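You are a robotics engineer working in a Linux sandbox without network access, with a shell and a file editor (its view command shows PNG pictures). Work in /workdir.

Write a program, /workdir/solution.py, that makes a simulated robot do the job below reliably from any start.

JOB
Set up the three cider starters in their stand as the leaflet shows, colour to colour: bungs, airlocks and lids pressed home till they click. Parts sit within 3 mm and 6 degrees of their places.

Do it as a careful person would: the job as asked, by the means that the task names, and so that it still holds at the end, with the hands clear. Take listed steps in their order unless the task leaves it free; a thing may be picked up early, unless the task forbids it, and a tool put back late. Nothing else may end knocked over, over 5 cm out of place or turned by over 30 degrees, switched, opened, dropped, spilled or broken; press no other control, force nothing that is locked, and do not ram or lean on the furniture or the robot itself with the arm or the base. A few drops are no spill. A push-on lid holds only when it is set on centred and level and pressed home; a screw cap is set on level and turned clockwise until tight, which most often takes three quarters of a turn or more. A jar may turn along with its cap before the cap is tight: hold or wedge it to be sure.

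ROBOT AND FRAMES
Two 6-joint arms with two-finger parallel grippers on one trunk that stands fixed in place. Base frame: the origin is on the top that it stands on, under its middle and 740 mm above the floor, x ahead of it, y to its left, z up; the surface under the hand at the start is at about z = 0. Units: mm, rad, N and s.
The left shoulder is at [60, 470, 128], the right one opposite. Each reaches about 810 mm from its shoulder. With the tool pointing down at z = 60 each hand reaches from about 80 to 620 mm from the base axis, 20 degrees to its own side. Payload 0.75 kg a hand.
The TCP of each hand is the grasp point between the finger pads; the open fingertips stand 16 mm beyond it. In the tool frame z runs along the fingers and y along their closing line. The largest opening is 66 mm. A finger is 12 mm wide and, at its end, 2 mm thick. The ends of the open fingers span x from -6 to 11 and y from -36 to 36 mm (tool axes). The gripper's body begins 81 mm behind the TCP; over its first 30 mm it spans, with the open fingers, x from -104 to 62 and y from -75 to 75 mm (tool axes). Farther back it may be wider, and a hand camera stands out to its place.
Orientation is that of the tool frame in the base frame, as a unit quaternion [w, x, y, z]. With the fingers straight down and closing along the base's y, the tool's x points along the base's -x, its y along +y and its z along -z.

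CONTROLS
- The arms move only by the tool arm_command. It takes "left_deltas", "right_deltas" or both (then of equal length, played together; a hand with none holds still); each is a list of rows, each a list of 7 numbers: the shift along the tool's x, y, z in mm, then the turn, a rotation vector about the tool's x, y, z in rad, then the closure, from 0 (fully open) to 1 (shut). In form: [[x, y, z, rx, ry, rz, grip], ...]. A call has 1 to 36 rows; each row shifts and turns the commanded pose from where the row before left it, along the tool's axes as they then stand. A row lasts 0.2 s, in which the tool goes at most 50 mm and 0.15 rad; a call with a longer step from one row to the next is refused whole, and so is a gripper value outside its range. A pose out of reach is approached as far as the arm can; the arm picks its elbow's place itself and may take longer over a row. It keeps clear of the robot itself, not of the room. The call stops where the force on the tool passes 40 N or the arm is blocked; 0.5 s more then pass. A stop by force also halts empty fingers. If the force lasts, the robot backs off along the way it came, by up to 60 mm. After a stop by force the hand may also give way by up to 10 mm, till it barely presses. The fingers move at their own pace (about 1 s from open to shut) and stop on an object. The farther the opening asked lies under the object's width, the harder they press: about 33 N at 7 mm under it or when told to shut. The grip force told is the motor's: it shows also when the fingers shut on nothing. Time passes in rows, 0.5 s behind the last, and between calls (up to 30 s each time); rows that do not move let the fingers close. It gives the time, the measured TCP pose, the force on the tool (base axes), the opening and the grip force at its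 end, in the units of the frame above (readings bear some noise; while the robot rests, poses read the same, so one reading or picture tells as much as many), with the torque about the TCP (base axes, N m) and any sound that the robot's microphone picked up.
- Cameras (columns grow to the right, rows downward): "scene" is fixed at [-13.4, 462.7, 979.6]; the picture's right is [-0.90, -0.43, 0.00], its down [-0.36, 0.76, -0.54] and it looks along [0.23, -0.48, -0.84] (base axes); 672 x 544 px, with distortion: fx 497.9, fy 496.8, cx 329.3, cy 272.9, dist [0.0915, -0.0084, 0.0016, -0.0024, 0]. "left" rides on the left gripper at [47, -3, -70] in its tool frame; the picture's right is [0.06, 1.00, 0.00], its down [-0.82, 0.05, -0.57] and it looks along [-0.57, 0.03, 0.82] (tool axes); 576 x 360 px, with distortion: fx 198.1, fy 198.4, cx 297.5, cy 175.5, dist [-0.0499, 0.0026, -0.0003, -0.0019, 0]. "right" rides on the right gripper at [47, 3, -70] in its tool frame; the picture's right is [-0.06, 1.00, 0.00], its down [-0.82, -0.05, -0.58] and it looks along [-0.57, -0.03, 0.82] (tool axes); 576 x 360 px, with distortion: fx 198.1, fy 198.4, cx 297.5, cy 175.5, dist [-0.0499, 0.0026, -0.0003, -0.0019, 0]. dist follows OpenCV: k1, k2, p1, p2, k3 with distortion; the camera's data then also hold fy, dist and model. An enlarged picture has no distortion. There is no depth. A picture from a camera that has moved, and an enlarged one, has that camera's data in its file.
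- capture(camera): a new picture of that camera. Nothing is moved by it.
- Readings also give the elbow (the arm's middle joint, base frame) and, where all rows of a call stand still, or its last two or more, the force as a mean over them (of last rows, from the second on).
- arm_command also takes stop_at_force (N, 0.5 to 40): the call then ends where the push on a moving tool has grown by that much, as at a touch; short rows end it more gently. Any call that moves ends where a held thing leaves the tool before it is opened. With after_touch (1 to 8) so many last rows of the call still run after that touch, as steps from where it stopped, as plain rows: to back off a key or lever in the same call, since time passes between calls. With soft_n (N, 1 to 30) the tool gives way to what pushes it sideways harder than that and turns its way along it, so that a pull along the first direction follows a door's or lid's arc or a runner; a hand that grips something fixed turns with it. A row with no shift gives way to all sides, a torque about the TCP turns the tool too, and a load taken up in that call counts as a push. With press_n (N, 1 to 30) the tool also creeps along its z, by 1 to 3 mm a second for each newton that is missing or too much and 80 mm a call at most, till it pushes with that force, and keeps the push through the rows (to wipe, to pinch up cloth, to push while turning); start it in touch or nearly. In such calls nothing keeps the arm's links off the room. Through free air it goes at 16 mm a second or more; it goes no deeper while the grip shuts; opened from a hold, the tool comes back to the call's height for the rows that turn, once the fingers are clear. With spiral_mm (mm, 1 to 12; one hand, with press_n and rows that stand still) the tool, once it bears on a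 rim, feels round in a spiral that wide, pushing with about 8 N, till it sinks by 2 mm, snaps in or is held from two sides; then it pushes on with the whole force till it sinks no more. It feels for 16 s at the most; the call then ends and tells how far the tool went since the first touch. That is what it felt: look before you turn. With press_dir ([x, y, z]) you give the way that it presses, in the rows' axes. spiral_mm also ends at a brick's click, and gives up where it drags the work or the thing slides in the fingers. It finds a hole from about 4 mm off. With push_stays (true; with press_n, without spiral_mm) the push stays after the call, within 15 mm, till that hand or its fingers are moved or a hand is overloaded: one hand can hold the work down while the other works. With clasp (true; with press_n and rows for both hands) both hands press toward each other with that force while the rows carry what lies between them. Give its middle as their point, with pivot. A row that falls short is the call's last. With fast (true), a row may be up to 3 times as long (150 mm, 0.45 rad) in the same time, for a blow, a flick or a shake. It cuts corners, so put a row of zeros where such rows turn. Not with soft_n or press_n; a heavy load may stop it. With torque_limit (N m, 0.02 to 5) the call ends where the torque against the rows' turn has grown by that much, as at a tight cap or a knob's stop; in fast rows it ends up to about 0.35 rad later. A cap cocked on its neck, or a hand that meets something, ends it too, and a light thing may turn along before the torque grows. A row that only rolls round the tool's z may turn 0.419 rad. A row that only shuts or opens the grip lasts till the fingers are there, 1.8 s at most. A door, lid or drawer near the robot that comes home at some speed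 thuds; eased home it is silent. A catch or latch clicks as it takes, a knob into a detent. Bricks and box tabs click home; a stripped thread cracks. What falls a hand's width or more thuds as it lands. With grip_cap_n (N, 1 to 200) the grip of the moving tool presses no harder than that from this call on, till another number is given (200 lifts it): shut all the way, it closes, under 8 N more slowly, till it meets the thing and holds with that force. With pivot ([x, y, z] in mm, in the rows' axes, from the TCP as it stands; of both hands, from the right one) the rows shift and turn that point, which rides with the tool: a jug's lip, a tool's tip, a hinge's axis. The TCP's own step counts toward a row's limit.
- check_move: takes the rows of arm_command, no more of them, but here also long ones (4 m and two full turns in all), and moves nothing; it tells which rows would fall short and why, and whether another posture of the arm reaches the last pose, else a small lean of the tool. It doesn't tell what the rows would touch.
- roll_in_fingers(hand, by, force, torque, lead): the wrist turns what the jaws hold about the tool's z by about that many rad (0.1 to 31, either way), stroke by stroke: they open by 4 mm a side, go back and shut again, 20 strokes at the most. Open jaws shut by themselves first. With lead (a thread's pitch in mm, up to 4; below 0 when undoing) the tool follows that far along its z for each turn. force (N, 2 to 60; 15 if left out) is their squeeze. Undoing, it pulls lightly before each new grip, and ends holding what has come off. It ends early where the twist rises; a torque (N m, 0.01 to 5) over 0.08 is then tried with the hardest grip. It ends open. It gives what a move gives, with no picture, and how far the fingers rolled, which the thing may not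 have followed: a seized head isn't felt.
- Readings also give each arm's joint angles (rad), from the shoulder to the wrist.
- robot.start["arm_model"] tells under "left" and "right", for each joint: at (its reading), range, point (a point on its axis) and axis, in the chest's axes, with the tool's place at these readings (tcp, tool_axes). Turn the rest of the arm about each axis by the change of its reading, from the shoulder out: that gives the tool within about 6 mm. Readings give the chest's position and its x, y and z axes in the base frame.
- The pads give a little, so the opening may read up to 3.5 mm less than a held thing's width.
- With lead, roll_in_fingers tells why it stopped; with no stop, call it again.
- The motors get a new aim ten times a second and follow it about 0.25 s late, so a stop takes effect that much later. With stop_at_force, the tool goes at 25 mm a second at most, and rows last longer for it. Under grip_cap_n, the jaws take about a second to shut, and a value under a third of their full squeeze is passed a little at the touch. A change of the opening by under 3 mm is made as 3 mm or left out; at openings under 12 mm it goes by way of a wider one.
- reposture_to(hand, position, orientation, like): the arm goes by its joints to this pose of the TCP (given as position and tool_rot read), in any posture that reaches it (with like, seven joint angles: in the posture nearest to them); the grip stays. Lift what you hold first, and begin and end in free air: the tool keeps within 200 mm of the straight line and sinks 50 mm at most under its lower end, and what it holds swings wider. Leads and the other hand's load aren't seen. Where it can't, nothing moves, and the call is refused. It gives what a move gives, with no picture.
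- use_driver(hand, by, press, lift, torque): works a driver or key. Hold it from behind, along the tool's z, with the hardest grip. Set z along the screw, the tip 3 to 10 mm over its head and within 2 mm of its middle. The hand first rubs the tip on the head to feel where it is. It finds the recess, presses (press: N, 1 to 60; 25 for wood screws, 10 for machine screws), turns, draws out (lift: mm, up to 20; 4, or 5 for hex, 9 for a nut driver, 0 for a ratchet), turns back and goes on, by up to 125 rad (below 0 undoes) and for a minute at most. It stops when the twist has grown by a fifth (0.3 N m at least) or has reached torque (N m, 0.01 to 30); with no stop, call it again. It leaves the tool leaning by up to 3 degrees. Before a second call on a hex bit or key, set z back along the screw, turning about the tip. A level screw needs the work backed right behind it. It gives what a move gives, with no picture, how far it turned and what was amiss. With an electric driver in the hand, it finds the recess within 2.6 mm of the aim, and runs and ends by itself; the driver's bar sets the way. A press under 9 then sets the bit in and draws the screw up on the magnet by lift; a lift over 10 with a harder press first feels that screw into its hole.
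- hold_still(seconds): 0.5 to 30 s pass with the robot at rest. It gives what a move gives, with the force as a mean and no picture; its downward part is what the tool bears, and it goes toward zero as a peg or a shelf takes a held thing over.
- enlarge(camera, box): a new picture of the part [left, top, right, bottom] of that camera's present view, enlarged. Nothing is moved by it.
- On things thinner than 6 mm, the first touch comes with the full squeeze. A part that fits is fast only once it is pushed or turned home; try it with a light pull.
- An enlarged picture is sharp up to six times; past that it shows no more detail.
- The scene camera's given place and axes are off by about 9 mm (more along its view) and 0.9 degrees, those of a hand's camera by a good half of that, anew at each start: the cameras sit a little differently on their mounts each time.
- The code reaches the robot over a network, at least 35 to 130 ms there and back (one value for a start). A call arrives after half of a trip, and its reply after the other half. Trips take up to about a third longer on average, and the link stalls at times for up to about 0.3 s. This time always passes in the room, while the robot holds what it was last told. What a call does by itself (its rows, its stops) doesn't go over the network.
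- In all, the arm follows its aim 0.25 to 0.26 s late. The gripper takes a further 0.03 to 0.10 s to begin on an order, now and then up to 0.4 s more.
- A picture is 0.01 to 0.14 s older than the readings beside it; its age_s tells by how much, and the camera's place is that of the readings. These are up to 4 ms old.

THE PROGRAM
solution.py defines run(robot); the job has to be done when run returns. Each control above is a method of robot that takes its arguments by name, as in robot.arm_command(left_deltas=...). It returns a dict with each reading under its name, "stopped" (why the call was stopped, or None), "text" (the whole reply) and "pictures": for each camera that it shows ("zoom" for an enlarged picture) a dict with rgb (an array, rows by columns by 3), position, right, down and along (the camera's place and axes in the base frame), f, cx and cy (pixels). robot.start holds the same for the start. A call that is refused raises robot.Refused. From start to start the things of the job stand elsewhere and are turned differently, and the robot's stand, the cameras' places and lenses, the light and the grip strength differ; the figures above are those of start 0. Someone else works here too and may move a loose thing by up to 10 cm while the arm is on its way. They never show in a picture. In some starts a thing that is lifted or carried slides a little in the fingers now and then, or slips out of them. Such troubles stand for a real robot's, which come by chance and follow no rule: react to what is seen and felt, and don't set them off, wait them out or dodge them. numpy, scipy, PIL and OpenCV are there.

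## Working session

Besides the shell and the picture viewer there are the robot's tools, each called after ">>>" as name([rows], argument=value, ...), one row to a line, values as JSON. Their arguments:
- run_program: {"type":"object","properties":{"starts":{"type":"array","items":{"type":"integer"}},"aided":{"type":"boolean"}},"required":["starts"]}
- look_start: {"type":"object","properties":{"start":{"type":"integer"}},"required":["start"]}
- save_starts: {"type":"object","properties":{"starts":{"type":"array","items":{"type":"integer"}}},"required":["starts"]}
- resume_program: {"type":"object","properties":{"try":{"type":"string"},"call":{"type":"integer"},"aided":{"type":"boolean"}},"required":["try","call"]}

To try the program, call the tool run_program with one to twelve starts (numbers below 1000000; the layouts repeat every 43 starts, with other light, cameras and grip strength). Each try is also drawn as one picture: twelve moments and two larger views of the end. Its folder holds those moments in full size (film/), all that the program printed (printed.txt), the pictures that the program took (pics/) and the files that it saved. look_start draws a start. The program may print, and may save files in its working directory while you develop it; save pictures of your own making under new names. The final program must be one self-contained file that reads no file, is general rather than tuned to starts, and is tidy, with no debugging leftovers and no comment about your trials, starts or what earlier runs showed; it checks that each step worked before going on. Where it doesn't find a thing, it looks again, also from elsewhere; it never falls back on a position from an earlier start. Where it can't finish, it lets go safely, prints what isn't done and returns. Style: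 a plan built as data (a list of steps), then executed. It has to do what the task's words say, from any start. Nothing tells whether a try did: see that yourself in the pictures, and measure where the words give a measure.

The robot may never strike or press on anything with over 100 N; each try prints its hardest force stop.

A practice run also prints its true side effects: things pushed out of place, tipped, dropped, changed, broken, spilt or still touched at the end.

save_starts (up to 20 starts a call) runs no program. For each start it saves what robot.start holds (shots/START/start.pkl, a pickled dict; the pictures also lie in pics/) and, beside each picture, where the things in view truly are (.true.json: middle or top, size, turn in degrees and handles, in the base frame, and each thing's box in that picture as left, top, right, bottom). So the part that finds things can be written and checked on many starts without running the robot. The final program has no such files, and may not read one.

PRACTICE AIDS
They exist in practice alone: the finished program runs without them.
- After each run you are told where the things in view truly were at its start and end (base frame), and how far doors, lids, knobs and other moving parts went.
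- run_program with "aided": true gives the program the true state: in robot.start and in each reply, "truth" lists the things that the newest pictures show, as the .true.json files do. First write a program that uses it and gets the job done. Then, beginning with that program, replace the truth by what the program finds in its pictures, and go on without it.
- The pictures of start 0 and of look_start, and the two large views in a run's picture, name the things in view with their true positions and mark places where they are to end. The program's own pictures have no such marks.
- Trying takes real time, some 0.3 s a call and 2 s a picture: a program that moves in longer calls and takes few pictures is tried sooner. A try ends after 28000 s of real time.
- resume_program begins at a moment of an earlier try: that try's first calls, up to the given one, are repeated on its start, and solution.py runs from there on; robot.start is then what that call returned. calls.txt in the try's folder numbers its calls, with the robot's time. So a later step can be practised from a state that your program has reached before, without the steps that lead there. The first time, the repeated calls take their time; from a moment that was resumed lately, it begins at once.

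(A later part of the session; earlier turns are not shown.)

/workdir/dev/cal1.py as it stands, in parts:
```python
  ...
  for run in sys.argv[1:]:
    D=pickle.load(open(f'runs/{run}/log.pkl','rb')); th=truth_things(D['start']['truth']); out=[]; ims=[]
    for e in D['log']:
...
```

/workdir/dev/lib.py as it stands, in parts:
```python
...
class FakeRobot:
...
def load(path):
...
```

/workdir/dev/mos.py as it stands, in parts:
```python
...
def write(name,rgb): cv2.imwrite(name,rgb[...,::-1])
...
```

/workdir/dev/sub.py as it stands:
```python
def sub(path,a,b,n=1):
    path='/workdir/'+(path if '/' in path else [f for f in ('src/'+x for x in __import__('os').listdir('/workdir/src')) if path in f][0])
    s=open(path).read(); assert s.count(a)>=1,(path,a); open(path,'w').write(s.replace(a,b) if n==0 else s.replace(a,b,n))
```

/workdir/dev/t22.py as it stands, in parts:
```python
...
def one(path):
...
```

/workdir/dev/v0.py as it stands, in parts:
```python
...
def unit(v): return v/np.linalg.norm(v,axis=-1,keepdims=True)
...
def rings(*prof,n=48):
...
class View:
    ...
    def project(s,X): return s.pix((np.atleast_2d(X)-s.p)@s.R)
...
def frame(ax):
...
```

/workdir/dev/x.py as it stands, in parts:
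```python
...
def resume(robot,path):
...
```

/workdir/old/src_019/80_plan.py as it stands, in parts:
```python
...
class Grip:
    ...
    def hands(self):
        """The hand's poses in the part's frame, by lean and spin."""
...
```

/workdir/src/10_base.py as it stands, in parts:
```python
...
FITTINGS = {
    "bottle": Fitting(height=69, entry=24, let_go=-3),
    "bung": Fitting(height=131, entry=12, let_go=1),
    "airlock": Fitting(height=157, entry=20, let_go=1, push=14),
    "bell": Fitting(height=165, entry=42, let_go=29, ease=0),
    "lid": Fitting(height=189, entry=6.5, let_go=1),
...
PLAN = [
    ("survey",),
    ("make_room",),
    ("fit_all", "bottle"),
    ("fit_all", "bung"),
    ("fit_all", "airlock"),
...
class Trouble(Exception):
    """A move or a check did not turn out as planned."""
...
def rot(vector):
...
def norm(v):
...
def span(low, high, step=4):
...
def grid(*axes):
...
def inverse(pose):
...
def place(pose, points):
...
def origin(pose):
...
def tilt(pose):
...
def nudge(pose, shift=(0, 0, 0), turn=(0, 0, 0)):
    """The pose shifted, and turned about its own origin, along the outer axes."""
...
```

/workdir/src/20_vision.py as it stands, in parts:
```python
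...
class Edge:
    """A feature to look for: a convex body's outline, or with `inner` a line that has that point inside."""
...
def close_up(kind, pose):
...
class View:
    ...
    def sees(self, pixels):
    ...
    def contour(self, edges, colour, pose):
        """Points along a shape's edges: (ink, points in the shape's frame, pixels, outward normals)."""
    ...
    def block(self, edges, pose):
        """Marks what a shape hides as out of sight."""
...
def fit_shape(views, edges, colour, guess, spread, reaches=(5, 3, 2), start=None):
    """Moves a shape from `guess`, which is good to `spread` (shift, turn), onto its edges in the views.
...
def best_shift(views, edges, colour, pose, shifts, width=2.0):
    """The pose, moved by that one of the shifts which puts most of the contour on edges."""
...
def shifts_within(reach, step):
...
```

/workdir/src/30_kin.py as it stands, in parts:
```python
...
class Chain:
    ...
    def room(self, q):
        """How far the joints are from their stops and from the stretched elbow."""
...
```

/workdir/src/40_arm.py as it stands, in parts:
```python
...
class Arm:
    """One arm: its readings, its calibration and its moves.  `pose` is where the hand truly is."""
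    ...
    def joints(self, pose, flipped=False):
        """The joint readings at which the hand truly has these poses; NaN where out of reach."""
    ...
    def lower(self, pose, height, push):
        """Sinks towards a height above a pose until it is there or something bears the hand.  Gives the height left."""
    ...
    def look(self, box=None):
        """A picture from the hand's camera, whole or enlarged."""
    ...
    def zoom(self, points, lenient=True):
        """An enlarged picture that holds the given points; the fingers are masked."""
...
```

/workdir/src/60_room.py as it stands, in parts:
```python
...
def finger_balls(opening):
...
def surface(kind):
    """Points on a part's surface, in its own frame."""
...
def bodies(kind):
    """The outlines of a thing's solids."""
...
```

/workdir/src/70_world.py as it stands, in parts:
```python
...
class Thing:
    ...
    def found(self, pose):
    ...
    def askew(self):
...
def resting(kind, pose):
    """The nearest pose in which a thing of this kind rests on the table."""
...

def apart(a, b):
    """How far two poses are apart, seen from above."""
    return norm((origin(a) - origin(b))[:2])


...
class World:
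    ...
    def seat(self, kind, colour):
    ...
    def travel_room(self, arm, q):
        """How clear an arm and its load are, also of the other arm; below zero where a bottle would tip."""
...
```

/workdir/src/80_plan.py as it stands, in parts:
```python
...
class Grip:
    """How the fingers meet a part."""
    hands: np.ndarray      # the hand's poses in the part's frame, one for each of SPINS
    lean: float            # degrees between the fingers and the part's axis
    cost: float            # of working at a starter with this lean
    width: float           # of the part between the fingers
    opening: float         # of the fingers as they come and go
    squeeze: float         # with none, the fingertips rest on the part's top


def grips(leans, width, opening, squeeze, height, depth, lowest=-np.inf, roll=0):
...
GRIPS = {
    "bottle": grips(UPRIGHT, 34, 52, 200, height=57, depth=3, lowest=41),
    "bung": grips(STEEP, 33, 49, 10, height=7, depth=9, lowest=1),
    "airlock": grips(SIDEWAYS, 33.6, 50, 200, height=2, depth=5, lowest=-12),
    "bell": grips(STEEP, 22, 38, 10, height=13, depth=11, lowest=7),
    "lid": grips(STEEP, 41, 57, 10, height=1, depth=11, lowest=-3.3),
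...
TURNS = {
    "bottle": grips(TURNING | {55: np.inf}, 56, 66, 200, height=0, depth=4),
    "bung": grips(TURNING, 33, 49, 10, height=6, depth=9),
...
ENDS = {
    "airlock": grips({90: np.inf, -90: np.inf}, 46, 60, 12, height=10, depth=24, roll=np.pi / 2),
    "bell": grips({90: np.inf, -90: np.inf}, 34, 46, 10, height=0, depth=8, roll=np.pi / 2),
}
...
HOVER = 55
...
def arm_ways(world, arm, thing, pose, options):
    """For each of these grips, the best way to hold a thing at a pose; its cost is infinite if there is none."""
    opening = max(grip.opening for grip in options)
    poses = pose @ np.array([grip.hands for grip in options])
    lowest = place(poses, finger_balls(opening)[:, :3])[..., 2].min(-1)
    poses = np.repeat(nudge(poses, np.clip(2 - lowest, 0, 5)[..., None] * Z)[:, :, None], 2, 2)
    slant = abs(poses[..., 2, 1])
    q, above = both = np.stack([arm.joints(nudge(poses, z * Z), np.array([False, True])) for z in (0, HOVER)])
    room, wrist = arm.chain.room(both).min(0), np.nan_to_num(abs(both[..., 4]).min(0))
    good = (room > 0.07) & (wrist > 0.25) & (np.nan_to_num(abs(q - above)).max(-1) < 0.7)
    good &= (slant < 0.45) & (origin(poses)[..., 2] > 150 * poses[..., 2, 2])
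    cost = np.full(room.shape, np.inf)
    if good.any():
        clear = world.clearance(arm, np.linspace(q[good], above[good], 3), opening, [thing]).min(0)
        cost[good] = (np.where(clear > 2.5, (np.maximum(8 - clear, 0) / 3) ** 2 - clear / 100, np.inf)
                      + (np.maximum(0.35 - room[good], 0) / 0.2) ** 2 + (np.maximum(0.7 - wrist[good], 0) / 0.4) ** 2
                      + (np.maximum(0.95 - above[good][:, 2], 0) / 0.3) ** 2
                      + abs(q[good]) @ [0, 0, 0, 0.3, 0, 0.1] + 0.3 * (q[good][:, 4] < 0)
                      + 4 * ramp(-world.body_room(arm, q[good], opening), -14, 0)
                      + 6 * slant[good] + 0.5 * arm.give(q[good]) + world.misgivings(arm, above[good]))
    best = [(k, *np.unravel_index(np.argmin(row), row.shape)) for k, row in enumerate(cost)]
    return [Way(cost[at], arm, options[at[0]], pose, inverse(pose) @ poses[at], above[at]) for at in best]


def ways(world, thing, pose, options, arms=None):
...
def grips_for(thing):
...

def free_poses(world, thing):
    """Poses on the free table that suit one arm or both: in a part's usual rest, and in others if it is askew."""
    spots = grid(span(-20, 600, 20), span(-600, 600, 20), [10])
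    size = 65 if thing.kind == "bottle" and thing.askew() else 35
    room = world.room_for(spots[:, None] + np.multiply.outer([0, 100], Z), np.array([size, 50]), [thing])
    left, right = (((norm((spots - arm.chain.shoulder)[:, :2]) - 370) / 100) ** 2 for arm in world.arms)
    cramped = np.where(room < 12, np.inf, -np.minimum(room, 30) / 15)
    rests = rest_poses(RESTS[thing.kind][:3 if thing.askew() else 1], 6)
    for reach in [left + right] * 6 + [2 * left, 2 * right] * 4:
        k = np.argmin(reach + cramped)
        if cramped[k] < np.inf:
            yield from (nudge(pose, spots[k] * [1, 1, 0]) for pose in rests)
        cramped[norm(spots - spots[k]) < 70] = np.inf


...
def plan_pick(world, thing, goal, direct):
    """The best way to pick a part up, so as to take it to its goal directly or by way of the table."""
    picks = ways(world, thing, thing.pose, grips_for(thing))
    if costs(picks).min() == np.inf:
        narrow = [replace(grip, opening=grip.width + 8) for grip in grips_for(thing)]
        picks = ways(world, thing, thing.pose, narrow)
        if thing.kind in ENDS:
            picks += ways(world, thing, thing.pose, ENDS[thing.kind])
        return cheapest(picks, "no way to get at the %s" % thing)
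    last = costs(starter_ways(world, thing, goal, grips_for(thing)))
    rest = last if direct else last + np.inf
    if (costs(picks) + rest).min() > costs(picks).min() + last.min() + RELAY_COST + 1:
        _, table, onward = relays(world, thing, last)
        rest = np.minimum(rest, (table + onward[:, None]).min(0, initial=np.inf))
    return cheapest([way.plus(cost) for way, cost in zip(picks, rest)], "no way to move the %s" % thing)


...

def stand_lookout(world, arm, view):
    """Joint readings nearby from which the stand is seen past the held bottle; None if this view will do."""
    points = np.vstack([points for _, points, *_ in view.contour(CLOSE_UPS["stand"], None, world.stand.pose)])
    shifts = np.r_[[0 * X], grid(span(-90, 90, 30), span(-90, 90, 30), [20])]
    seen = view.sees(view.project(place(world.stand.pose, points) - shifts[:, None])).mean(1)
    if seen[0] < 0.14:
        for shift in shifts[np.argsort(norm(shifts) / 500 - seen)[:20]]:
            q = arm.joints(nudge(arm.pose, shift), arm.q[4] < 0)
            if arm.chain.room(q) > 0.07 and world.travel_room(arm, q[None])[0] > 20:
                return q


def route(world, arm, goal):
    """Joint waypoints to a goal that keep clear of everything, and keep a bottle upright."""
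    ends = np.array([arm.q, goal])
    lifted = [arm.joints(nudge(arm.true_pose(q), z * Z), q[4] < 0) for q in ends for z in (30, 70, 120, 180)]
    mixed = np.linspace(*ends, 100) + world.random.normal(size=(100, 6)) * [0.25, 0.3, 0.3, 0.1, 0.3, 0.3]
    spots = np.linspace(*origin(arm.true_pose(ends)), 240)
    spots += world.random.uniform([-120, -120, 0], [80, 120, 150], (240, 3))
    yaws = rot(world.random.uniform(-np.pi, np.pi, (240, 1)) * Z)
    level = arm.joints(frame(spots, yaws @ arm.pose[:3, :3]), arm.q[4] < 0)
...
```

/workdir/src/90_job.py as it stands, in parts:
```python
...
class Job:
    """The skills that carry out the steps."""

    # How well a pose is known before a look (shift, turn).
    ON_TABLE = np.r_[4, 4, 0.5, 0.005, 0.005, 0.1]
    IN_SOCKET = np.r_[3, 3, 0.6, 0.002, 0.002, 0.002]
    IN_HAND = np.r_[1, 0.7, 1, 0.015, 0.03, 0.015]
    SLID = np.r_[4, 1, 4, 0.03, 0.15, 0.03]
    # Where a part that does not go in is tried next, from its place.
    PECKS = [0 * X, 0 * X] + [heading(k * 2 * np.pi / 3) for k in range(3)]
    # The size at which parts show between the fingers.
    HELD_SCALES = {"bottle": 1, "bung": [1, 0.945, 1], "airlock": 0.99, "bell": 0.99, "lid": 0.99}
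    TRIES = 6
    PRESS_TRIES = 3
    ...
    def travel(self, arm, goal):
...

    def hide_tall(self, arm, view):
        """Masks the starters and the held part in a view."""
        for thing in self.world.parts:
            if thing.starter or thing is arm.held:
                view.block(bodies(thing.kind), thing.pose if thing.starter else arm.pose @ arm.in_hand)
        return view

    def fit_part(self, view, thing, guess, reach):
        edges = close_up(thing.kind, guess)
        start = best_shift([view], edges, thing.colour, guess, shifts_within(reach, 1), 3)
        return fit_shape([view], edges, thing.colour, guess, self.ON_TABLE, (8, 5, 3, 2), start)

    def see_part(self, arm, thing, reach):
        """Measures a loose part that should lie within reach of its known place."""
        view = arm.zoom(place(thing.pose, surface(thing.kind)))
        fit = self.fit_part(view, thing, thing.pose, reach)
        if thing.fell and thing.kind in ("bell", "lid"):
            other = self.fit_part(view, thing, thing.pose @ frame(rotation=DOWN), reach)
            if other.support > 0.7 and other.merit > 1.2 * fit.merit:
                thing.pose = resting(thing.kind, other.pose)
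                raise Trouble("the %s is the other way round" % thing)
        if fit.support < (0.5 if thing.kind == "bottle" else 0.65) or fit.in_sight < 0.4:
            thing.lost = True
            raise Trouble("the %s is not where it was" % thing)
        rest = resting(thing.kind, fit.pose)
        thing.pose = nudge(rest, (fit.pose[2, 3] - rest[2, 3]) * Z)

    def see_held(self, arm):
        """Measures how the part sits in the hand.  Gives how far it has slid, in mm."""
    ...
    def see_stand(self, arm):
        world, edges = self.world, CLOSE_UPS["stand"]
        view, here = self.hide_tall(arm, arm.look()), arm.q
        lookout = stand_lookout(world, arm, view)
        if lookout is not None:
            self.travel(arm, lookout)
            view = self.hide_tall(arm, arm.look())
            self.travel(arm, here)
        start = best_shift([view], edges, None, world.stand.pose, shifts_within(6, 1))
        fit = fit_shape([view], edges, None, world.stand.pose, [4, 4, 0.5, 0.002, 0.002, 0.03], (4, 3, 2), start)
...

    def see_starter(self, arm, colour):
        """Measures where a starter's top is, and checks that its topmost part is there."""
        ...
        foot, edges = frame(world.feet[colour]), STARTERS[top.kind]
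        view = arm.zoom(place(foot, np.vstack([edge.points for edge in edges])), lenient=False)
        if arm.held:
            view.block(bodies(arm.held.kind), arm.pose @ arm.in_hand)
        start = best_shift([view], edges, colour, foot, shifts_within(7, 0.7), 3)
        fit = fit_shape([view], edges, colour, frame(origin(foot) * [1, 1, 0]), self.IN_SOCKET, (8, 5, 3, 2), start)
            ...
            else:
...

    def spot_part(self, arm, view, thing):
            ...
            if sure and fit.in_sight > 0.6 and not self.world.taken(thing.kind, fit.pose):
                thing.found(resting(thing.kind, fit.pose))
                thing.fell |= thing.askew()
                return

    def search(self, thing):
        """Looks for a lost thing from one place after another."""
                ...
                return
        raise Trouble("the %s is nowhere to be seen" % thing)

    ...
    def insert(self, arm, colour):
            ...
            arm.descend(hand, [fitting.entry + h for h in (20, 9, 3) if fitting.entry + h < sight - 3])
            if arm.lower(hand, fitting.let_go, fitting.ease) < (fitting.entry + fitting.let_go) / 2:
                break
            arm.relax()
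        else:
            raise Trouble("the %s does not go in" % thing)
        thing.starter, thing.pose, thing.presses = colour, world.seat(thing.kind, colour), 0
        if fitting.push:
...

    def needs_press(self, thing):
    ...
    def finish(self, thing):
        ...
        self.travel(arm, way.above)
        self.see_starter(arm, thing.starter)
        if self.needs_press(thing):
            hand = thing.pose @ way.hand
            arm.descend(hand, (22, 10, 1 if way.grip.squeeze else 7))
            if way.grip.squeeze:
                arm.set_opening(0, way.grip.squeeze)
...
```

```bash
cd /workdir && ls runs/*/log.pkl | sed 's/runs\///; s/\/log.pkl//' | tr '\n' ' '; for x in "023_start6 369" "022_start11 617" "022_start11 575" "023_start4 618" "022_start10 309" "023_start1 691"; do set -- $x; echo "== $x"; grep -B9 -A7 "^ *$2 t" runs/$1/trace.txt | grep "PUT\|FINISH\|see_starter\|RECOVER\|^ *$2 t" | cut -c1-150; done; grep -h "PUT.*bung" runs/02[123]*/trace.txt | awk '{print $(NF-1)}' | sort -n | uniq -c | tr '\n' ';'
```

```text
005_start0 007_start10 007_start12 007_start15 007_start3 007_start7 007_start8 009_start12 010_start0 010_start1 010_start10 010_start11 010_start2 010_start3 010_start4 010_start5 010_start6 010_start7 010_start8 010_start9 012_start3 012_start6 014_start6 015_start6 016_start3 016_start6 017_start6 018_start14 018_start2 018_start6 019_start0 019_start1 019_start14 019_start5 020_start10 020_start11 020_start12 020_start4 020_start5 020_start8 021_start11 021_start12 021_start14 021_start17 021_start18 021_start19 021_start2 021_start6 023_start2 == 023_start6 369
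 360 t 521 PUT yellow bung yellow True left lean 50 50
 369 t 535   see_starter yellow bottle sup 0.40/0.40 moved [0. 0. 0.] est-true [ 1.7 -1.1 -1.5] tilt 0/0 true [422.  12.  69.]
 369 t 535 RECOVER the yellow bottle does not sit as it should
 373 t 538 PUT yellow bung None False left lean 50 50
== 022_start11 617
 612 t 931 PUT yellow bung yellow True left lean 0 0
 617 t 938   see_starter yellow bottle sup 0.46/0.46 moved [2.4 3.9 0.7] est-true [-2.3 -1.4 -3.4] tilt 0/9 true [429. 257.  73.]
 631 t 950   see_starter yellow bottle sup 0.89/0.89 moved [-2.7 -3.9 -1.2] est-true [ 0.   0.7 -0.6] tilt 0/0 true [424. 251.  69.]
== 022_start11 575
 570 t 873 PUT yellow bung yellow True left lean 0 0
 575 t 877   see_starter yellow bottle sup 0.29/0.29 moved [0. 0. 0.] est-true [-44.1 -12.2  -5.1] tilt 0/9 true [429. 257.  73.]
 575 t 877 RECOVER the yellow bottle does not sit as it should
 577 t 879 PUT yellow bung None False left lean 0 0
== 023_start4 618
 604 t 727   see_starter green bung sup 1.00/1.00 moved [-1.3  0.8  0.2] est-true [-0.8  1.4  1.3] tilt 0/0 true [376. 191. 131.]
 618 t 741   see_starter green airlock sup 0.65/0.65 moved [-4.5  2.1  0.9] est-true [-5.3  3.5  2.2] tilt 0/0 true [376. 191. 157.]
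 618 t 741 PICK red airlock red True
 637 t 764 PUT red airlock red True right lean -90 -89
== 022_start10 309
 294 t 363 PUT yellow bung yellow True left lean 12 12
 299 t 371   see_starter yellow bottle sup 0.82/0.82 moved [ 0.8 -0.5  0.8] est-true [ 0.5 -0.3  0.9] tilt 0/0 true [403.  63.  69.]
 309 t 380     sink 4.5 push 2 off [ 0.5 -0.6  5.4] [ 0.1  0.1 -0.1] Fz 3.3 
 313 t 384 FINISH yellow bung
 317 t 387   see_starter yellow bung sup 0.79/0.79 moved [-0.2  0.   1.9] est-true [ 0.3 -0.3  1.8] tilt 0/0 true [403.  63. 132.]
== 023_start1 691
 676 t 848 PUT red airlock red True right lean 65 65
 687 t 864   see_starter red bung sup 1.00/1.00 moved [ 0.1  0.9 -0.8] est-true [0.1 0.5 0.4] tilt 0/0 true [399. 176. 131.]
 691 t 868     sink 4.9 push 2 off [-0.3  0.5  6. ] [-0.1  0.9 -0.4] Fz 0.2 
 700 t 878 FINISH red airlock
      2 -135;      4 -45;      1 -25;      2 -12;     30 0;     35 12;     13 25;      1 45;      6 50;      1 90;      6 135;
```

```bash
cd /workdir && sed -n '284,292p' runs/023_start3/calls.txt | cut -c1-160; sed -n '366,371p' runs/023_start6/calls.txt | cut -c1-160; cat dev/rec.py; grep -n "descend\|sink\|see_" runs/022_start10/trace.txt | awk '$2>=299 && $2<=312' | cut -c1-140
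```

```text
284 368.5 s enlarge
285 375.0 s arm_command
286 375.8 s arm_command
287 375.9 s capture
288 376.0 s enlarge
289 376.1 s enlarge
290 377.1 s arm_command
291 378.1 s arm_command
292 379.4 s arm_command
366 532.5 s arm_command
367 533.8 s arm_command
368 534.6 s arm_command
369 534.7 s enlarge
370 535.5 s arm_command
371 536.9 s arm_command

import pickle, time, traceback
np.set_printoptions(suppress=True, linewidth=200, precision=2)
class Rec:
    """dev wrapper: records every call"""
    def __init__(s, robot): s.robot=robot; s.start=robot.start; s.Refused=robot.Refused; s.log=[]; s.tag=''; s.truth={}; s.t=0
    def __getattr__(s, name):
        def f(**k):
            r=getattr(s.robot,name)(**k)
            s.t=r.get('t',s.t)
            s.log.append(dict(name=name,args=k,reply=r,tag=s.tag))
            return r
        return f
    def save(s, **more):
        pickle.dump(dict(start=s.start,log=s.log,**more),open('log.pkl','wb'))
def truth_list(start):
    out=[]
    for t in start.get('truth') or []:
        n=t['name']; w=n.split()
        kind={'bottle stand':'stand','float bell':'bell','airlock holder':'holder','leaflet':'leaflet'}.get(n) or {'bottle':'bottle','bung':'bung','airlock':'airlock','lid':'lid'}.get(w[-1])
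        out.append((kind,w[0] if w[0] in COLOURS else ('white' if kind=='bell' else None),t))
    return out
def check_world(w,start):
    T=truth_list(start); A=[];B=[];N=[]
    for t in w.parts+[w.stand]:
        cand=[np.array(x['centre'][:2]) for k,c,x in T if k==t.kind and c==t.colour]
        if t.lost: print('   MISSING',t)
        elif cand: A.append(origin(t.pose)[:2]); B.append(min(cand,key=lambda p:norm(p-A[-1]))); N.append(str(t))
    if not A: return frame()
    A=np.array(A);B=np.array(B); ok=norm(A-B)<40
    for _ in range(2):
        a,b=A[ok]-A[ok].mean(0),B[ok]-B[ok].mean(0); th=np.arctan2((a[:,0]*b[:,1]-a[:,1]*b[:,0]).sum(),(a*b).sum())
        R=rot(th*Z)[:2,:2]; t=B[ok].mean(0)-R@A[ok].mean(0); e=norm(A@R.T+t-B); ok=e<6
    print('gauge',t.round(1),np.degrees(th).round(2),'err',e.round(1),'BAD' if e.max()>5 else '',[n for n,x in zip(N,e) if x>5],'walls',w.walls,'holder',None if w.holder.pose is None else origin(w.holder.pose)[:2],'leaflet',None if w.leaflet.pose is None else origin(w.leaflet.pose)[:2])
    return frame(np.r_[t,0],rot(th*Z))
98: 299 t 371   see_starter yellow bottle sup 0.82/0.82 moved [ 0.8 -0.5  0.8] est-true [ 0.5 -0.3  0.9] tilt 0/0 true [403.  63.  69.]
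99: 304 t 376     descend 15 miss [-0.1  0.3 -0.6] [-0.2 -0.1 -0. ]
100: 305 t 377     sink 6.0 push 2 off [1.  0.2 9.2] [ 0.2  0.5 -0. ] Fz 4.8 
101: 306 t 378     sink 6.0 push 2 off [ 0.6 -0.8  8.1] [ 0.1  0.3 -0.1] Fz 2.0 
102: 307 t 379     sink 6.0 push 2 off [ 0.6 -0.7  6.9] [ 0.1  0.1 -0.1] Fz 3.7 
103: 308 t 380     sink 5.9 push 2 off [ 0.6 -0.7  5.5] [ 0.1  0.1 -0.1] Fz 5.2 
104: 309 t 380     sink 4.5 push 2 off [ 0.5 -0.6  5.4] [ 0.1  0.1 -0.1] Fz 3.3 
```

```bash
cd /workdir && cat > solution.py <<'E'
import pickle
def run(robot):
    out=[]
    r=robot.capture(camera="left"); out.append(r)
    out.append(robot.enlarge(camera="left",box=[190,60,430,210]))
    pickle.dump(out,open('shot.pkl','wb'))
E
```

```text
(no output)
```

>>> resume_program(try="023_start3", call=286, aided=true)

```text
start 3: the program ran to its end; ended at 376 s after 2 calls; force stops 0; side effects: starter russet bung is still touched; picture: runs/024_start3/film.png
truly, at the start (base frame, mm): bottle stand middle [383.0, 128.0, 16.0], turned -90.0 degrees; yellow starter bottle middle [512.0, 353.0, 61.0], turned -78.0 degrees; float bell middle [463.0, 57.0, 17.0], turned 143.0 degrees; green starter bottle middle [321.0, 586.0, 61.0], turned 124.0 degrees; float bell middle [615.0, -60.0, 17.0], turned -23.0 degrees; red starter bottle middle [599.0, 568.0, 61.0], turned -122.0 degrees; float bell middle [510.0, -177.0, 17.0], turned 35.0 degrees; yellow bung middle [89.0, 332.0, 13.0], turned -25.0 degrees; yellow airlock middle [500.0, -19.0, 17.0], turned 156.0 degrees; yellow airlock lid middle [209.0, 69.0, 6.0], turned 110.0 degrees; green bung middle [270.0, 179.0, 13.0], turned 88.0 degrees; green airlock middle [149.0, -77.0, 17.0], turned 48.0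 degrees; green airlock lid middle [278.0, -189.0, 6.0], turned 108.0 degrees; red bung middle [363.0, 466.0, 13.0], turned 134.0 degrees; red airlock middle [183.0, -163.0, 17.0], turned 166.0 degrees; red airlock lid middle [267.0, -26.0, 6.0], turned 102.0 degrees
truly, at the end (base frame, mm): bottle stand middle [383.0, 128.0, 16.0], turned -90.0 degrees; yellow starter bottle middle [388.0, 222.0, 69.0], turned -25.0 degrees; float bell middle [463.0, 57.0, 17.0], turned 143.0 degrees; green starter bottle middle [386.0, 128.0, 69.0], turned 21.0 degrees; float bell middle [615.0, -60.0, 17.0], turned -23.0 degrees; red starter bottle middle [386.0, 34.0, 69.0], turned 166.0 degrees; float bell middle [510.0, -177.0, 17.0], turned 35.0 degrees; yellow bung middle [386.0, 224.0, 184.0], turned 54.0 degrees; yellow airlock middle [160.0, 144.0, 17.0], turned 30.0 degrees; yellow airlock lid middle [209.0, 69.0, 6.0], turned 110.0 degrees; green bung middle [270.0, 179.0, 13.0], turned 88.0 degrees; green airlock middle [149.0, -77.0, 17.0], turned 48.0 degrees; green airlock lid middle [278.0, -189.0, 6.0], turned 108.0 degrees; red bung middle [363.0, 466.0, 13.0], turned 134.0 degrees; red airlock middle [183.0, -163.0, 17.0], turned 166.0 degrees; red airlock lid middle [267.0, -26.0, 6.0], turned 102.0 degrees
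```

```bash
cd /workdir && ls runs/024_start3 runs/024_start3/pics && python3 - <<'E'
import pickle,numpy as np,cv2
o=pickle.load(open('/workdir/runs/024_start3/shot.pkl','rb'))
cv2.imwrite('/tmp/m.png',np.hstack([np.asarray(list(r['pictures'].values())[0]['rgb']) for r in o])[...,::-1])
E
```

```text
runs/024_start3:
calls.txt
film
film.png
pics
printed.txt
shot.pkl
solution.py

runs/024_start3/pics:
321_left.json
321_left.png
322_zoom.json
322_zoom.pngTraceback (most recent call last):
  File "<stdin>", line 3, in <module>
    return _nx.concatenate(arrs, 1, dtype=dtype, casting=casting)
           ~~~~~~~~~~~~~~~^^^^^^^^^^^^^^^^^^^^^^^^^^^^^^^^^^^^^^^
ValueError: all the input array dimensions except for the concatenation axis must match exactly, but along dimension 0, the array at index 0 has size 360 and the array at index 1 has size 358
```

View /tmp/m.png

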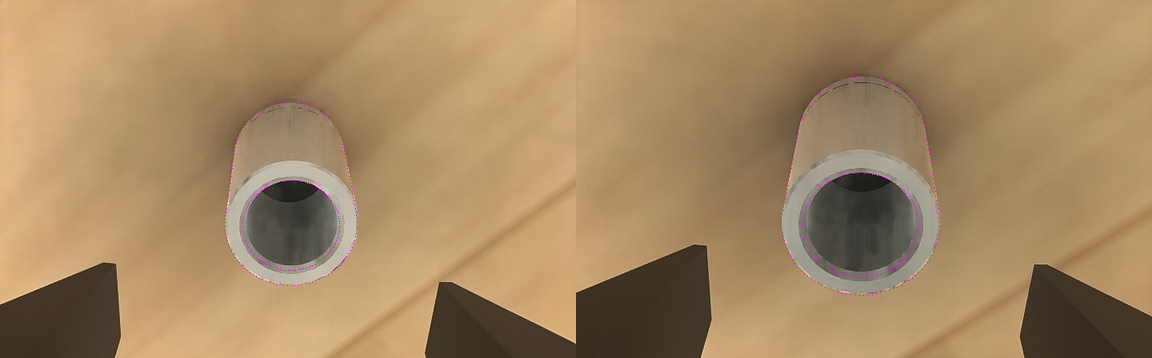

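View /workdir/runs/024_start3/pics/322_zoom.png

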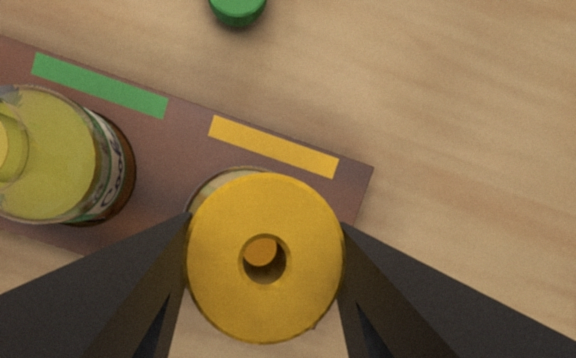

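```bash
cd /workdir
awk '/injected drop of the bell/{f=1} f' runs/023_start12/trace.txt | grep -v "sink\|descend" | head -42 | cut -c1-150; echo; awk '/injected drop/{f=1} f' runs/023_start2/trace.txt | head -8 | cut -c1-150;  awk '/injected drop/{f=1} f' runs/023_start11/trace.txt | grep spot | head -12 | cut -c1-100
```

```text
 746 t 918 RECOVER injected drop of the bell
 752 t 924 SEARCH bell
 755 t 934   at right [270. -61. 279.] q [ 1.24  0.55  0.65 -0.38  2.05 -1.45] miss [-0.   3.2 -6.4]
 757 t 934   spot bell sup 0.89/0.98 est-true [-0.6 -0.6 -5. ] tilt 90/115 true [ 326. -151.   16.]
 757 t 934 PICK bell green True
 760 t 950   at right [ 321. -150.   77.] q [ 0.89  0.28  1.72  0.    1.12 -0.62] miss [-0.8 -0.9  1.5]
 762 t 950   see_part bell sup 0.56/0.56 moved [0. 0. 0.] est-true [-0.6 -0.6 -5. ] tilt 90/115 true [ 326. -151.   16.]
 762 t 950 RECOVER the bell is not where it was
 766 t 954 SEARCH bell
 768 t 958   at right [279. -77. 272.] q [ 1.32  0.43  0.97 -0.63  1.88 -1.24] miss [ 0.1 -1.2  0.4]
 770 t 958   spot bell sup 0.86/0.86 est-true [-0.7 -0.4 -5. ] tilt 90/115 true [ 326. -151.   16.]
 770 t 958 PICK bell green True
 774 t 981   at right [ 323. -157.   77.] q [ 0.88  0.27  1.74 -0.    1.12  2.48] miss [ 1.7 -2.3  2.2]
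 776 t 981   see_part bell sup 0.67/0.67 moved [ 0.5 -0.9  1. ] est-true [-0.3 -1.3 -4. ] tilt 90/115 true [ 326. -151.   16.]
 782 t 985   see_part bell sup 0.64/0.65 moved [0. 0. 0.] est-true [-0.3 -1.3 -4. ] tilt 90/115 true [ 326. -151.   16.]
 782 t 985 RECOVER the bell is not where it was
 784 t 987 SEARCH bell
 786 t 995   at right [ 299. -338.  256.] q [ 0.31 -0.47  1.97  0.29  1.35 -0.89] miss [0.7 0.7 2.4]
 789 t 995   spot bell sup 0.52/0.54 lost
 791 t1002   at right [326. -59. 270.] q [ 1.01  0.27  1.1  -0.03  1.45 -2.71] miss [ 1.2 -1.9 -4. ]
 793 t1002   spot bell sup 0.60/0.62 lost
 796 t1015   at left [213. 154. 281.] q [-0.76 -0.21  1.78 -0.69  1.38 -1.74] miss [ 1.8  2.2 -3.2]
 798 t1015   spot bell sup 0.81/0.81 est-true [-0.2 -3.2 -5. ] tilt 90/115 true [ 326. -151.   16.]
 798 t1015 PICK bell green True
 802 t1035   at right [ 323. -153.   75.] q [ 0.87  0.28  1.72  0.01  1.12 -0.73] miss [ 1.4 -1.  -0.4]
 804 t1035   see_part bell sup 0.54/0.54 moved [0. 0. 0.] est-true [-0.2 -3.2 -5. ] tilt 90/115 true [ 326. -151.   16.]
 804 t1035 RECOVER the bell is not where it was
 806 t1037 SEARCH bell
 808 t1044   at right [ 386. -249.  280.] q [0.35 0.37 1.04 0.61 2.08 0.96] miss [-0.3  1.6 -1.3]
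 812 t1044   spot bell sup 0.24/0.24 lost
 814 t1050   at right [ 300. -374.  265.] q [ 0.22 -0.59  2.05  0.23  1.27 -0.8 ] miss [-3.1 -0.3  4.2]
 816 t1050   spot bell sup 0.42/0.63 lost
 818 t1057   at right [ 413. -188.  273.] q [ 0.77  0.22  1.15 -0.2   1.58  2.17] miss [ 0.3  2.3 -3.3]
 820 t1057   spot bell sup 0.76/0.77 lost
 822 t1062   at right [ 400. -380.  219.] q [0.04 0.21 1.43 0.42 1.88 0.65] miss [ 1.  -2.   0.5]
 826 t1062   spot bell sup 0.19/0.26 lost
 828 t1067   at right [  97. -256.  236.] q [ 1.59 -0.67  2.17 -0.2   1.34  2.63] miss [-2.2 -4.5  3.7]
 831 t1067   spot bell sup 0.03/0.04 lost
 833 t1075   at right [ 319. -174.  262.] q [ 0.99  0.22  1.21 -0.28  1.83 -1.  ] miss [ 1.2  4.8 -2.4]
 836 t1075   spot bell sup 0.07/0.07 lost
 838 t1078   at right [ 435. -160.  270.] q [ 0.81  0.48  0.78 -0.29  1.81 -1.61] miss [ 0.7 -2.4  0.7]
 840 t1078   spot bell sup 0.08/0.36 lost

  92 t 142 RECOVER injected drop of the green bottle
  98 t 149 SEARCH green bottle
 100 t 156   at left [317. 265. 238.] q [-0.76 -0.34  1.94  0.16  1.19 -2.93] miss [-0.3 -2.4  3.6]
 102 t 156   spot green bottle sup 0.31/0.41 lost
 105 t 168   at left [378.  95. 248.] q [-1.12  0.63  0.7   0.7   1.97  0.94] miss [ 0.2 -0.5 -6.6]
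 107 t 168   spot green bottle sup 0.80/0.80 est-true [-0.2 -0.3  1. ] tilt 90/90 true [397.  67.  27.]
 107 t 168 PICK green bottle green True
 107 t 168 RECOVER no way to get at the green bottle
 131 t 192   spot yellow bottle sup 0.30/0.30 lost
 135 t 198   spot yellow bottle sup 0.33/0.41 lost
 140 t 204   spot yellow bottle sup 0.25/0.25 lost
 144 t 210   spot yellow bottle sup 0.32/0.35 lost
 149 t 216   spot yellow bottle sup 0.23/0.24 lost
 153 t 220   spot yellow bottle sup 0.41/0.41 lost
 157 t 225   spot yellow bottle sup 0.28/0.36 lost
 161 t 230   spot yellow bottle sup 0.43/0.43 lost
 165 t 237   spot yellow bottle sup 0.30/0.36 lost
 169 t 244   spot yellow bottle sup 0.29/0.40 lost
 173 t 250   spot yellow bottle sup 0.33/0.33 lost
 177 t 254   spot yellow bottle sup 0.31/0.31 lost
```

```bash
cd /workdir && export OMP_NUM_THREADS=1 OPENBLAS_NUM_THREADS=1 && python3 dev/fits.py 023_start2 "'spot' in tag or 'search' in tag" 3 0.8 && python3 - <<'E'
import cv2,numpy as np
a=cv2.imread('/tmp/m.png'); b=cv2.imread('/workdir/runs/023_start11/film.png'); print(a.shape,b.shape)
h=b.shape[0]; b=b[int(h*.55):]; b=cv2.resize(b,(a.shape[1],int(b.shape[0]*a.shape[1]/b.shape[1])),interpolation=cv2.INTER_AREA)
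cv2.imwrite('/tmp/m.png',np.vstack([a,b]))
E
```

```text
4
(576, 1380, 3) (1000, 1280, 3)
```

View /tmp/m.png

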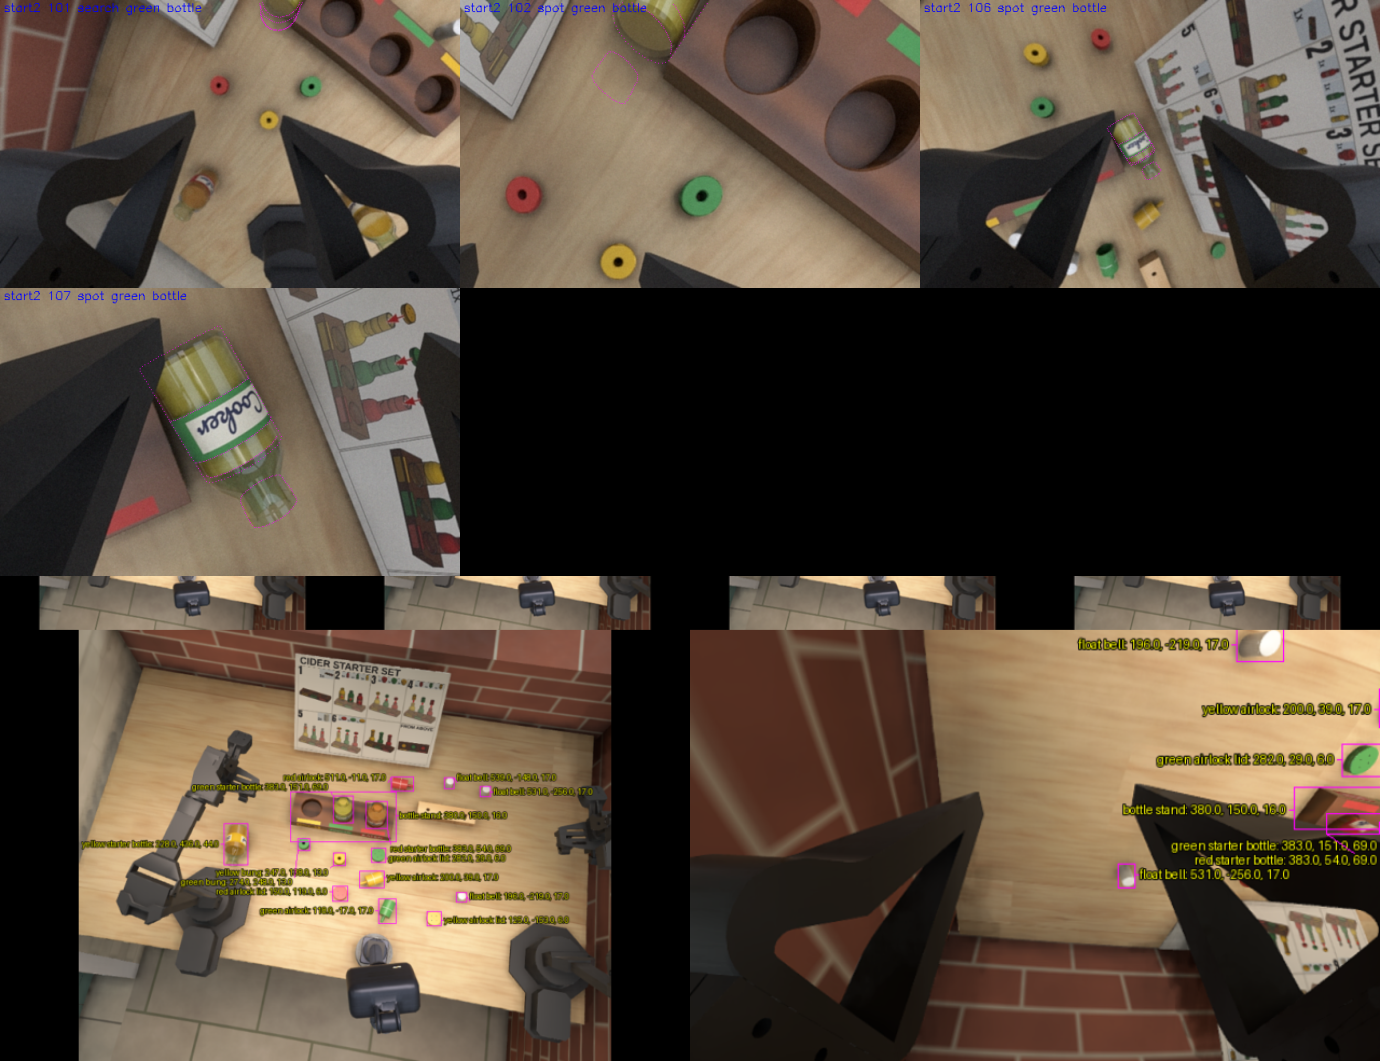

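```bash
cd /workdir && export OMP_NUM_THREADS=1 OPENBLAS_NUM_THREADS=1
cat > dev/t32.py <<'E'
exec(open('/workdir/dev/lib.py').read())
s=pickle.load(open('/workdir/shots/3/start.pkl','rb')); arm=Arm(FakeRobot(s),'left'); v=arm.wide
TOP=dict(bung=130,airlock=144,bell=190,lid=190)
for kind,z in TOP.items():
    out=[]
    for g in GRIPS[kind]:
        if g.cost==np.inf: continue
        f=FITTINGS[kind]; sight=f.entry+7 if abs(g.lean)>32 else f.let_go+HOVER
        part=frame((f.height+sight)*Z); hand=part@g.hands[0]; v.pose=hand@arm.mount
        v.ink['blocked'][:]=0
        v.block([Edge(fi[fi[:,2]>-40,:3]) for fi in np.split(finger_balls(g.width),2)],hand); v.block(bodies(kind),part)
        out.append('%d:%.2f/%.2f'%(g.lean,v.sees(v.project(rings((14,z)))).mean(),v.sees(v.project(rings((2,182),(5,182)))).mean()*(unit(origin(v.pose)-182*Z)[2]>.7) if kind=='lid' else 0))
    print(kind,' '.join(out))
E
python3 dev/t32.py; grep -h "see_held" runs/02[123]*/trace.txt | python3 -c "
import sys,re,numpy as np
R=[]
for l in sys.stdin:
    m=re.search(r'see_held (\w+ )?(\w+) sup (\S+)/(\S+) w \S+ dG \[(.*?)\] \[(.*?)\]',l)
    if m: R.append((np.linalg.norm([float(x) for x in m[5].split()]),np.linalg.norm([float(x) for x in m[6].split()]),m[2],m[4]))
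print(len(R)); print([(round(a,1),round(b),k,s) for a,b,k,s in sorted(R,key=lambda r:-max(r[0],r[1]*.7))[:22]])" | sed 's/np.float64//g'
```

```text
bung 12:0.75/0.00 0:0.52/0.00 25:1.00/0.00 -12:0.08/0.00 38:0.54/0.00 -25:0.00/0.00 50:0.60/0.00 60:0.71/0.00
airlock 55:0.85/0.00 65:0.88/0.00 78:1.00/0.00 90:1.00/0.00 30:1.00/0.00 12:0.77/0.00 105:0.90/0.00 120:0.79/0.00 -60:0.19/0.00 -75:0.46/0.00 -90:0.69/0.00 -105:0.83/0.00 -120:0.83/0.00
bell 12:0.71/0.00 0:0.56/0.00 25:1.00/0.00 -12:0.40/0.00 38:0.56/0.00 -25:0.00/0.00 50:0.60/0.00 60:0.67/0.00
lid 12:0.58/1.00 0:0.29/0.00 25:1.00/1.00 -12:0.00/0.00 38:0.06/0.00 -25:0.00/0.00 50:0.38/0.00 60:0.81/0.00
941
[((9.4), 30, 'bottle', '0.88'), ((4.8), 22, 'bell', '1.00'), ((15.3), 6, 'bottle', '0.89'), ((9.7), 9, 'bottle', '0.91'), ((4.8), 3, 'lid', '1.00'), ((4.4), 1, 'bung', '0.98'), ((4.0), 4, 'lid', '0.98'), ((3.9), 2, 'airlock', '0.99'), ((2.1), 5, 'bell', '0.99'), ((3.5), 0, 'bottle', '0.75'), ((3.5), 1, 'lid', '0.78'), ((3.4), 0, 'bottle', '0.71'), ((3.2), 0, 'lid', '0.99'), ((3.1), 1, 'bell', '0.94'), ((2.9), 0, 'bottle', '0.71'), ((1.2), 4, 'bell', '1.00'), ((1.7), 4, 'bell', '0.82'), ((1.3), 4, 'bell', '1.00'), ((2.6), 1, 'bottle', '0.74'), ((2.4), 0, 'bell', '0.97'), ((2.4), 1, 'airlock', '1.00'), ((2.4), 1, 'bottle', '0.71')]
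```

```bash
cd /workdir && python3 - <<'E'
exec(open('/workdir/dev/sub.py').read())
P=lambda a,b: sub('plan',a,b); J=lambda a,b: sub('job',a,b); W=lambda a,b: sub('world',a,b)
# A: a general lookout
a=open('src/80_plan.py').read(); i=a.index('def stand_lookout'); j=a.index('def route(')
a=a[:i]+'''def lookout(world, arm, view, points, enough, stride):
    """Joint readings nearby from which the points are seen past the hand's load; None if this view shows enough."""
    shifts = np.r_[[0 * X], grid(stride * span(-3, 3, 1), stride * span(-3, 3, 1), [20])]
    seen = view.sees(view.project(points - shifts[:, None])).mean(1)
    if seen[0] < enough:
        for shift in shifts[np.argsort(0.06 * norm(shifts) / stride - seen)[:20]]:
            q = arm.joints(nudge(arm.pose, shift), arm.q[4] < 0)
            if arm.chain.room(q) > 0.07 and world.travel_room(arm, q[None])[0] > 18:
                return q


'''+a[j:]
open('src/80_plan.py','w').write(a)
J('''    def hide_tall(self, arm, view):
        """Masks the starters and the held part in a view."""
        for thing in self.world.parts:
            if thing.starter or thing is arm.held:
                view.block(bodies(thing.kind), thing.pose if thing.starter else arm.pose @ arm.in_hand)
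        return view

    def fit_part(self, view, thing, guess, reach):
        edges = close_up(thing.kind, guess)
        start = best_shift([view], edges, thing.colour, guess, shifts_within(reach, 1), 3)
        return fit_shape([view], edges, thing.colour, guess, self.ON_TABLE, (8, 5, 3, 2), start)
''','''    def hide_tall(self, arm, view, but=None):
        """Masks the held part in a view, and all starters but one."""
        for thing in self.world.parts:
            if thing.starter not in (None, but) or thing is arm.held:
                view.block(bodies(thing.kind), thing.pose if thing.starter else arm.pose @ arm.in_hand)
        return view

    @contextmanager
    def past_load(self, arm, points, enough, stride, starter=None):
        """Meanwhile holds the hand a little aside, if its load hides too many of the points."""
        here, aside = arm.q, None
        if arm.held:
            aside = lookout(self.world, arm, self.hide_tall(arm, arm.look(), starter), points, enough, stride)
        if aside is not None:
            self.travel(arm, aside)
        yield
        if aside is not None:
            self.travel(arm, here)

    def fit_part(self, view, thing, guess, reach):
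        """Fits a loose part.  One that fell may also lean on something, or lie on top of it."""
        edges = close_up(thing.kind, guess)
        start = best_shift([view], edges, thing.colour, guess, shifts_within(reach, 1), 3)
        fit = level = fit_shape([view], edges, thing.colour, guess, self.ON_TABLE, (8, 5, 3, 2), start)
        for turn in (0, -0.3, 0.3, -0.6, 0.6) if thing.fell and level.support < 0.85 else ():
            guess = propped(thing.kind, level.pose, turn, origin(view.pose))
            other = fit_shape([view], edges, thing.colour, guess, self.PROPPED, (12, 8, 5, 3, 2))
            if other.support > max(fit.support, level.support + 0.15) and -4 < underside(thing.kind, other.pose) < 36:
                fit = other
        return fit
''')
J('''    IN_SOCKET = np.r_''','''    PROPPED = np.r_[8, 8, 12, 0.3, 0.3, 0.3]
    IN_SOCKET = np.r_''')
J('''        rest = resting(thing.kind, fit.pose)
        thing.pose = nudge(rest, (fit.pose[2, 3] - rest[2, 3]) * Z)
''','''        thing.pose = fit.pose
''')
J('''                thing.pose = resting(thing.kind, other.pose)
''','''                thing.pose = other.pose
''')
J('''                thing.found(resting(thing.kind, fit.pose))
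                thing.fell |= thing.askew()
''','''                thing.found(fit.pose)
                thing.fell |= thing.askew()
''')
J('''        raise Trouble("the %s is nowhere to be seen" % thing)''','''        thing.fell = True
        raise Trouble("the %s is nowhere to be seen" % thing)''')
J('''        view, here = self.hide_tall(arm, arm.look()), arm.q
        lookout = stand_lookout(world, arm, view)
        if lookout is not None:
            self.travel(arm, lookout)
            view = self.hide_tall(arm, arm.look())
            self.travel(arm, here)
''','''        contour = np.vstack([points for _, points, *_ in arm.wide.contour(edges, None, world.stand.pose)])
        with self.past_load(arm, place(world.stand.pose, contour), 0.14, 30):
            view = self.hide_tall(arm, arm.look())
''')
J('''        view = arm.zoom(place(foot, np.vstack([edge.points for edge in edges])), lenient=False)
        if arm.held:
            view.block(bodies(arm.held.kind), arm.pose @ arm.in_hand)
''','''        points = place(foot, np.vstack([edge.points for edge in edges]))
        with self.past_load(arm, place(foot, rings((14, points[:, 2].max()))), 0.25, 12, colour):
            view = arm.zoom(points, lenient=False)
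            if arm.held:
                view.block(bodies(arm.held.kind), arm.pose @ arm.in_hand)
''')
# B: look at the part before it is let go
J('''            if arm.lower(hand, fitting.let_go, fitting.ease) < (fitting.entry + fitting.let_go) / 2:
                break
''','''            arm.lower(hand, fitting.let_go, fitting.ease)
            self.see_held(arm)
            pose = inverse(world.seat(thing.kind, colour)) @ arm.pose @ arm.in_hand
            if pose[2, 3] < (fitting.entry + fitting.let_go) / 2 and tilt(pose) < 0.17:
                break
''')
# C: a doubted part is pressed before it is looked at again
J('''        self.see_starter(arm, thing.starter)
        if self.needs_press(thing):
            hand =''','''        if not (thing.doubted and self.needs_press(thing)):
            self.see_starter(arm, thing.starter)
        if self.needs_press(thing):
            hand =''')
J('''            if self.needs_press(thing):
                raise Trouble("the %s does not click" % thing)
            self.see_starter(arm, thing.starter)
''','''            self.see_starter(arm, thing.starter)
            if self.needs_press(thing):
                raise Trouble("the %s does not click" % thing)
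''')
# D
W('''def apart(a, b):''','''def underside(kind, pose):
    return place(pose, surface(kind))[:, 2].min()


def propped(kind, pose, turn, eye):
    """A resting pose tipped up by a turn, and moved towards the eye until it is clear of the table."""
    pose, sight = pose @ frame(rotation=rot(turn * Y)), eye - origin(pose)
    return nudge(pose, sight / sight[2] * max(-underside(kind, pose), 0))


def apart(a, b):''')
# E
P('''    squeeze: float         # with none, the fingertips rest on the part's top
''','''    squeeze: float         # with none, the fingertips rest on the part's top
    margin: float = 2.5    # the least room between the hand and other things
''')
P('''np.where(clear > 2.5, (np''','''np.where(clear > options[0].margin, (np''')
P('''56, 66, 200, height=0, depth=4)''','''56, 66, 200, height=0, depth=7)''')
P('''        narrow = [replace(grip, opening=grip.width + 8) for grip in grips_for(thing)]
        picks = ways(world, thing, thing.pose, narrow)
        if thing.kind in ENDS:
            picks += ways(world, thing, thing.pose, ENDS[thing.kind])
''','''        picks = [way for options in spare_grips(thing) for way in ways(world, thing, thing.pose, options)]
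''')
P('''def free_poses(world, thing):''','''def spare_grips(thing):
    """Sets of grips for a part that lies too close to something else: narrower, by its ends, or just brushing past."""
    narrow = [replace(grip, opening=grip.width + 8) for grip in grips_for(thing)]
    for options in filter(None, (narrow, ENDS.get(thing.kind))):
        yield options
        yield [replace(grip, opening=grip.width + 5, hands=grip.hands @ frame(-3 * Z), margin=-1.5) for grip in options]


def free_poses(world, thing):''')
E
grep -n "cost\[good\]" -A6 src/80_plan.py | head -8; grep -n "def see_part" -A16 src/90_job.py
```

```text
92:        cost[good] = (np.where(clear > options[0].margin, (np.maximum(8 - clear, 0) / 3) ** 2 - clear / 100, np.inf)
93-                      + (np.maximum(0.35 - room[good], 0) / 0.2) ** 2 + (np.maximum(0.7 - wrist[good], 0) / 0.4) ** 2
94-                      + (np.maximum(0.95 - above[good][:, 2], 0) / 0.3) ** 2
95-                      + abs(q[good]) @ [0, 0, 0, 0.3, 0, 0.1] + 0.3 * (q[good][:, 4] < 0)
96-                      + 4 * ramp(-world.body_room(arm, q[good], opening), -14, 0)
97-                      + 6 * slant[good] + 0.5 * arm.give(q[good]) + world.misgivings(arm, above[good]))
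98-    best = [(k, *np.unravel_index(np.argmin(row), row.shape)) for k, row in enumerate(cost)]
89:    def see_part(self, arm, thing, reach):
90-        """Measures a loose part that should lie within reach of its known place."""
91-        view = arm.zoom(place(thing.pose, surface(thing.kind)))
92-        fit = self.fit_part(view, thing, thing.pose, reach)
93-        if thing.fell and thing.kind in ("bell", "lid"):
94-            other = self.fit_part(view, thing, thing.pose @ frame(rotation=DOWN), reach)
95-            if other.support > 0.7 and other.merit > 1.2 * fit.merit:
96-                thing.pose = other.pose
97-                raise Trouble("the %s is the other way round" % thing)
98-        if fit.support < (0.5 if thing.kind == "bottle" else 0.65) or fit.in_sight < 0.4:
99-            thing.lost = True
100-            raise Trouble("the %s is not where it was" % thing)
101-        thing.pose = fit.pose
102-
103-    def see_held(self, arm):
104-        """Measures how the part sits in the hand.  Gives how far it has slid, in mm."""
105-        thing, before = arm.held, arm.in_hand
```

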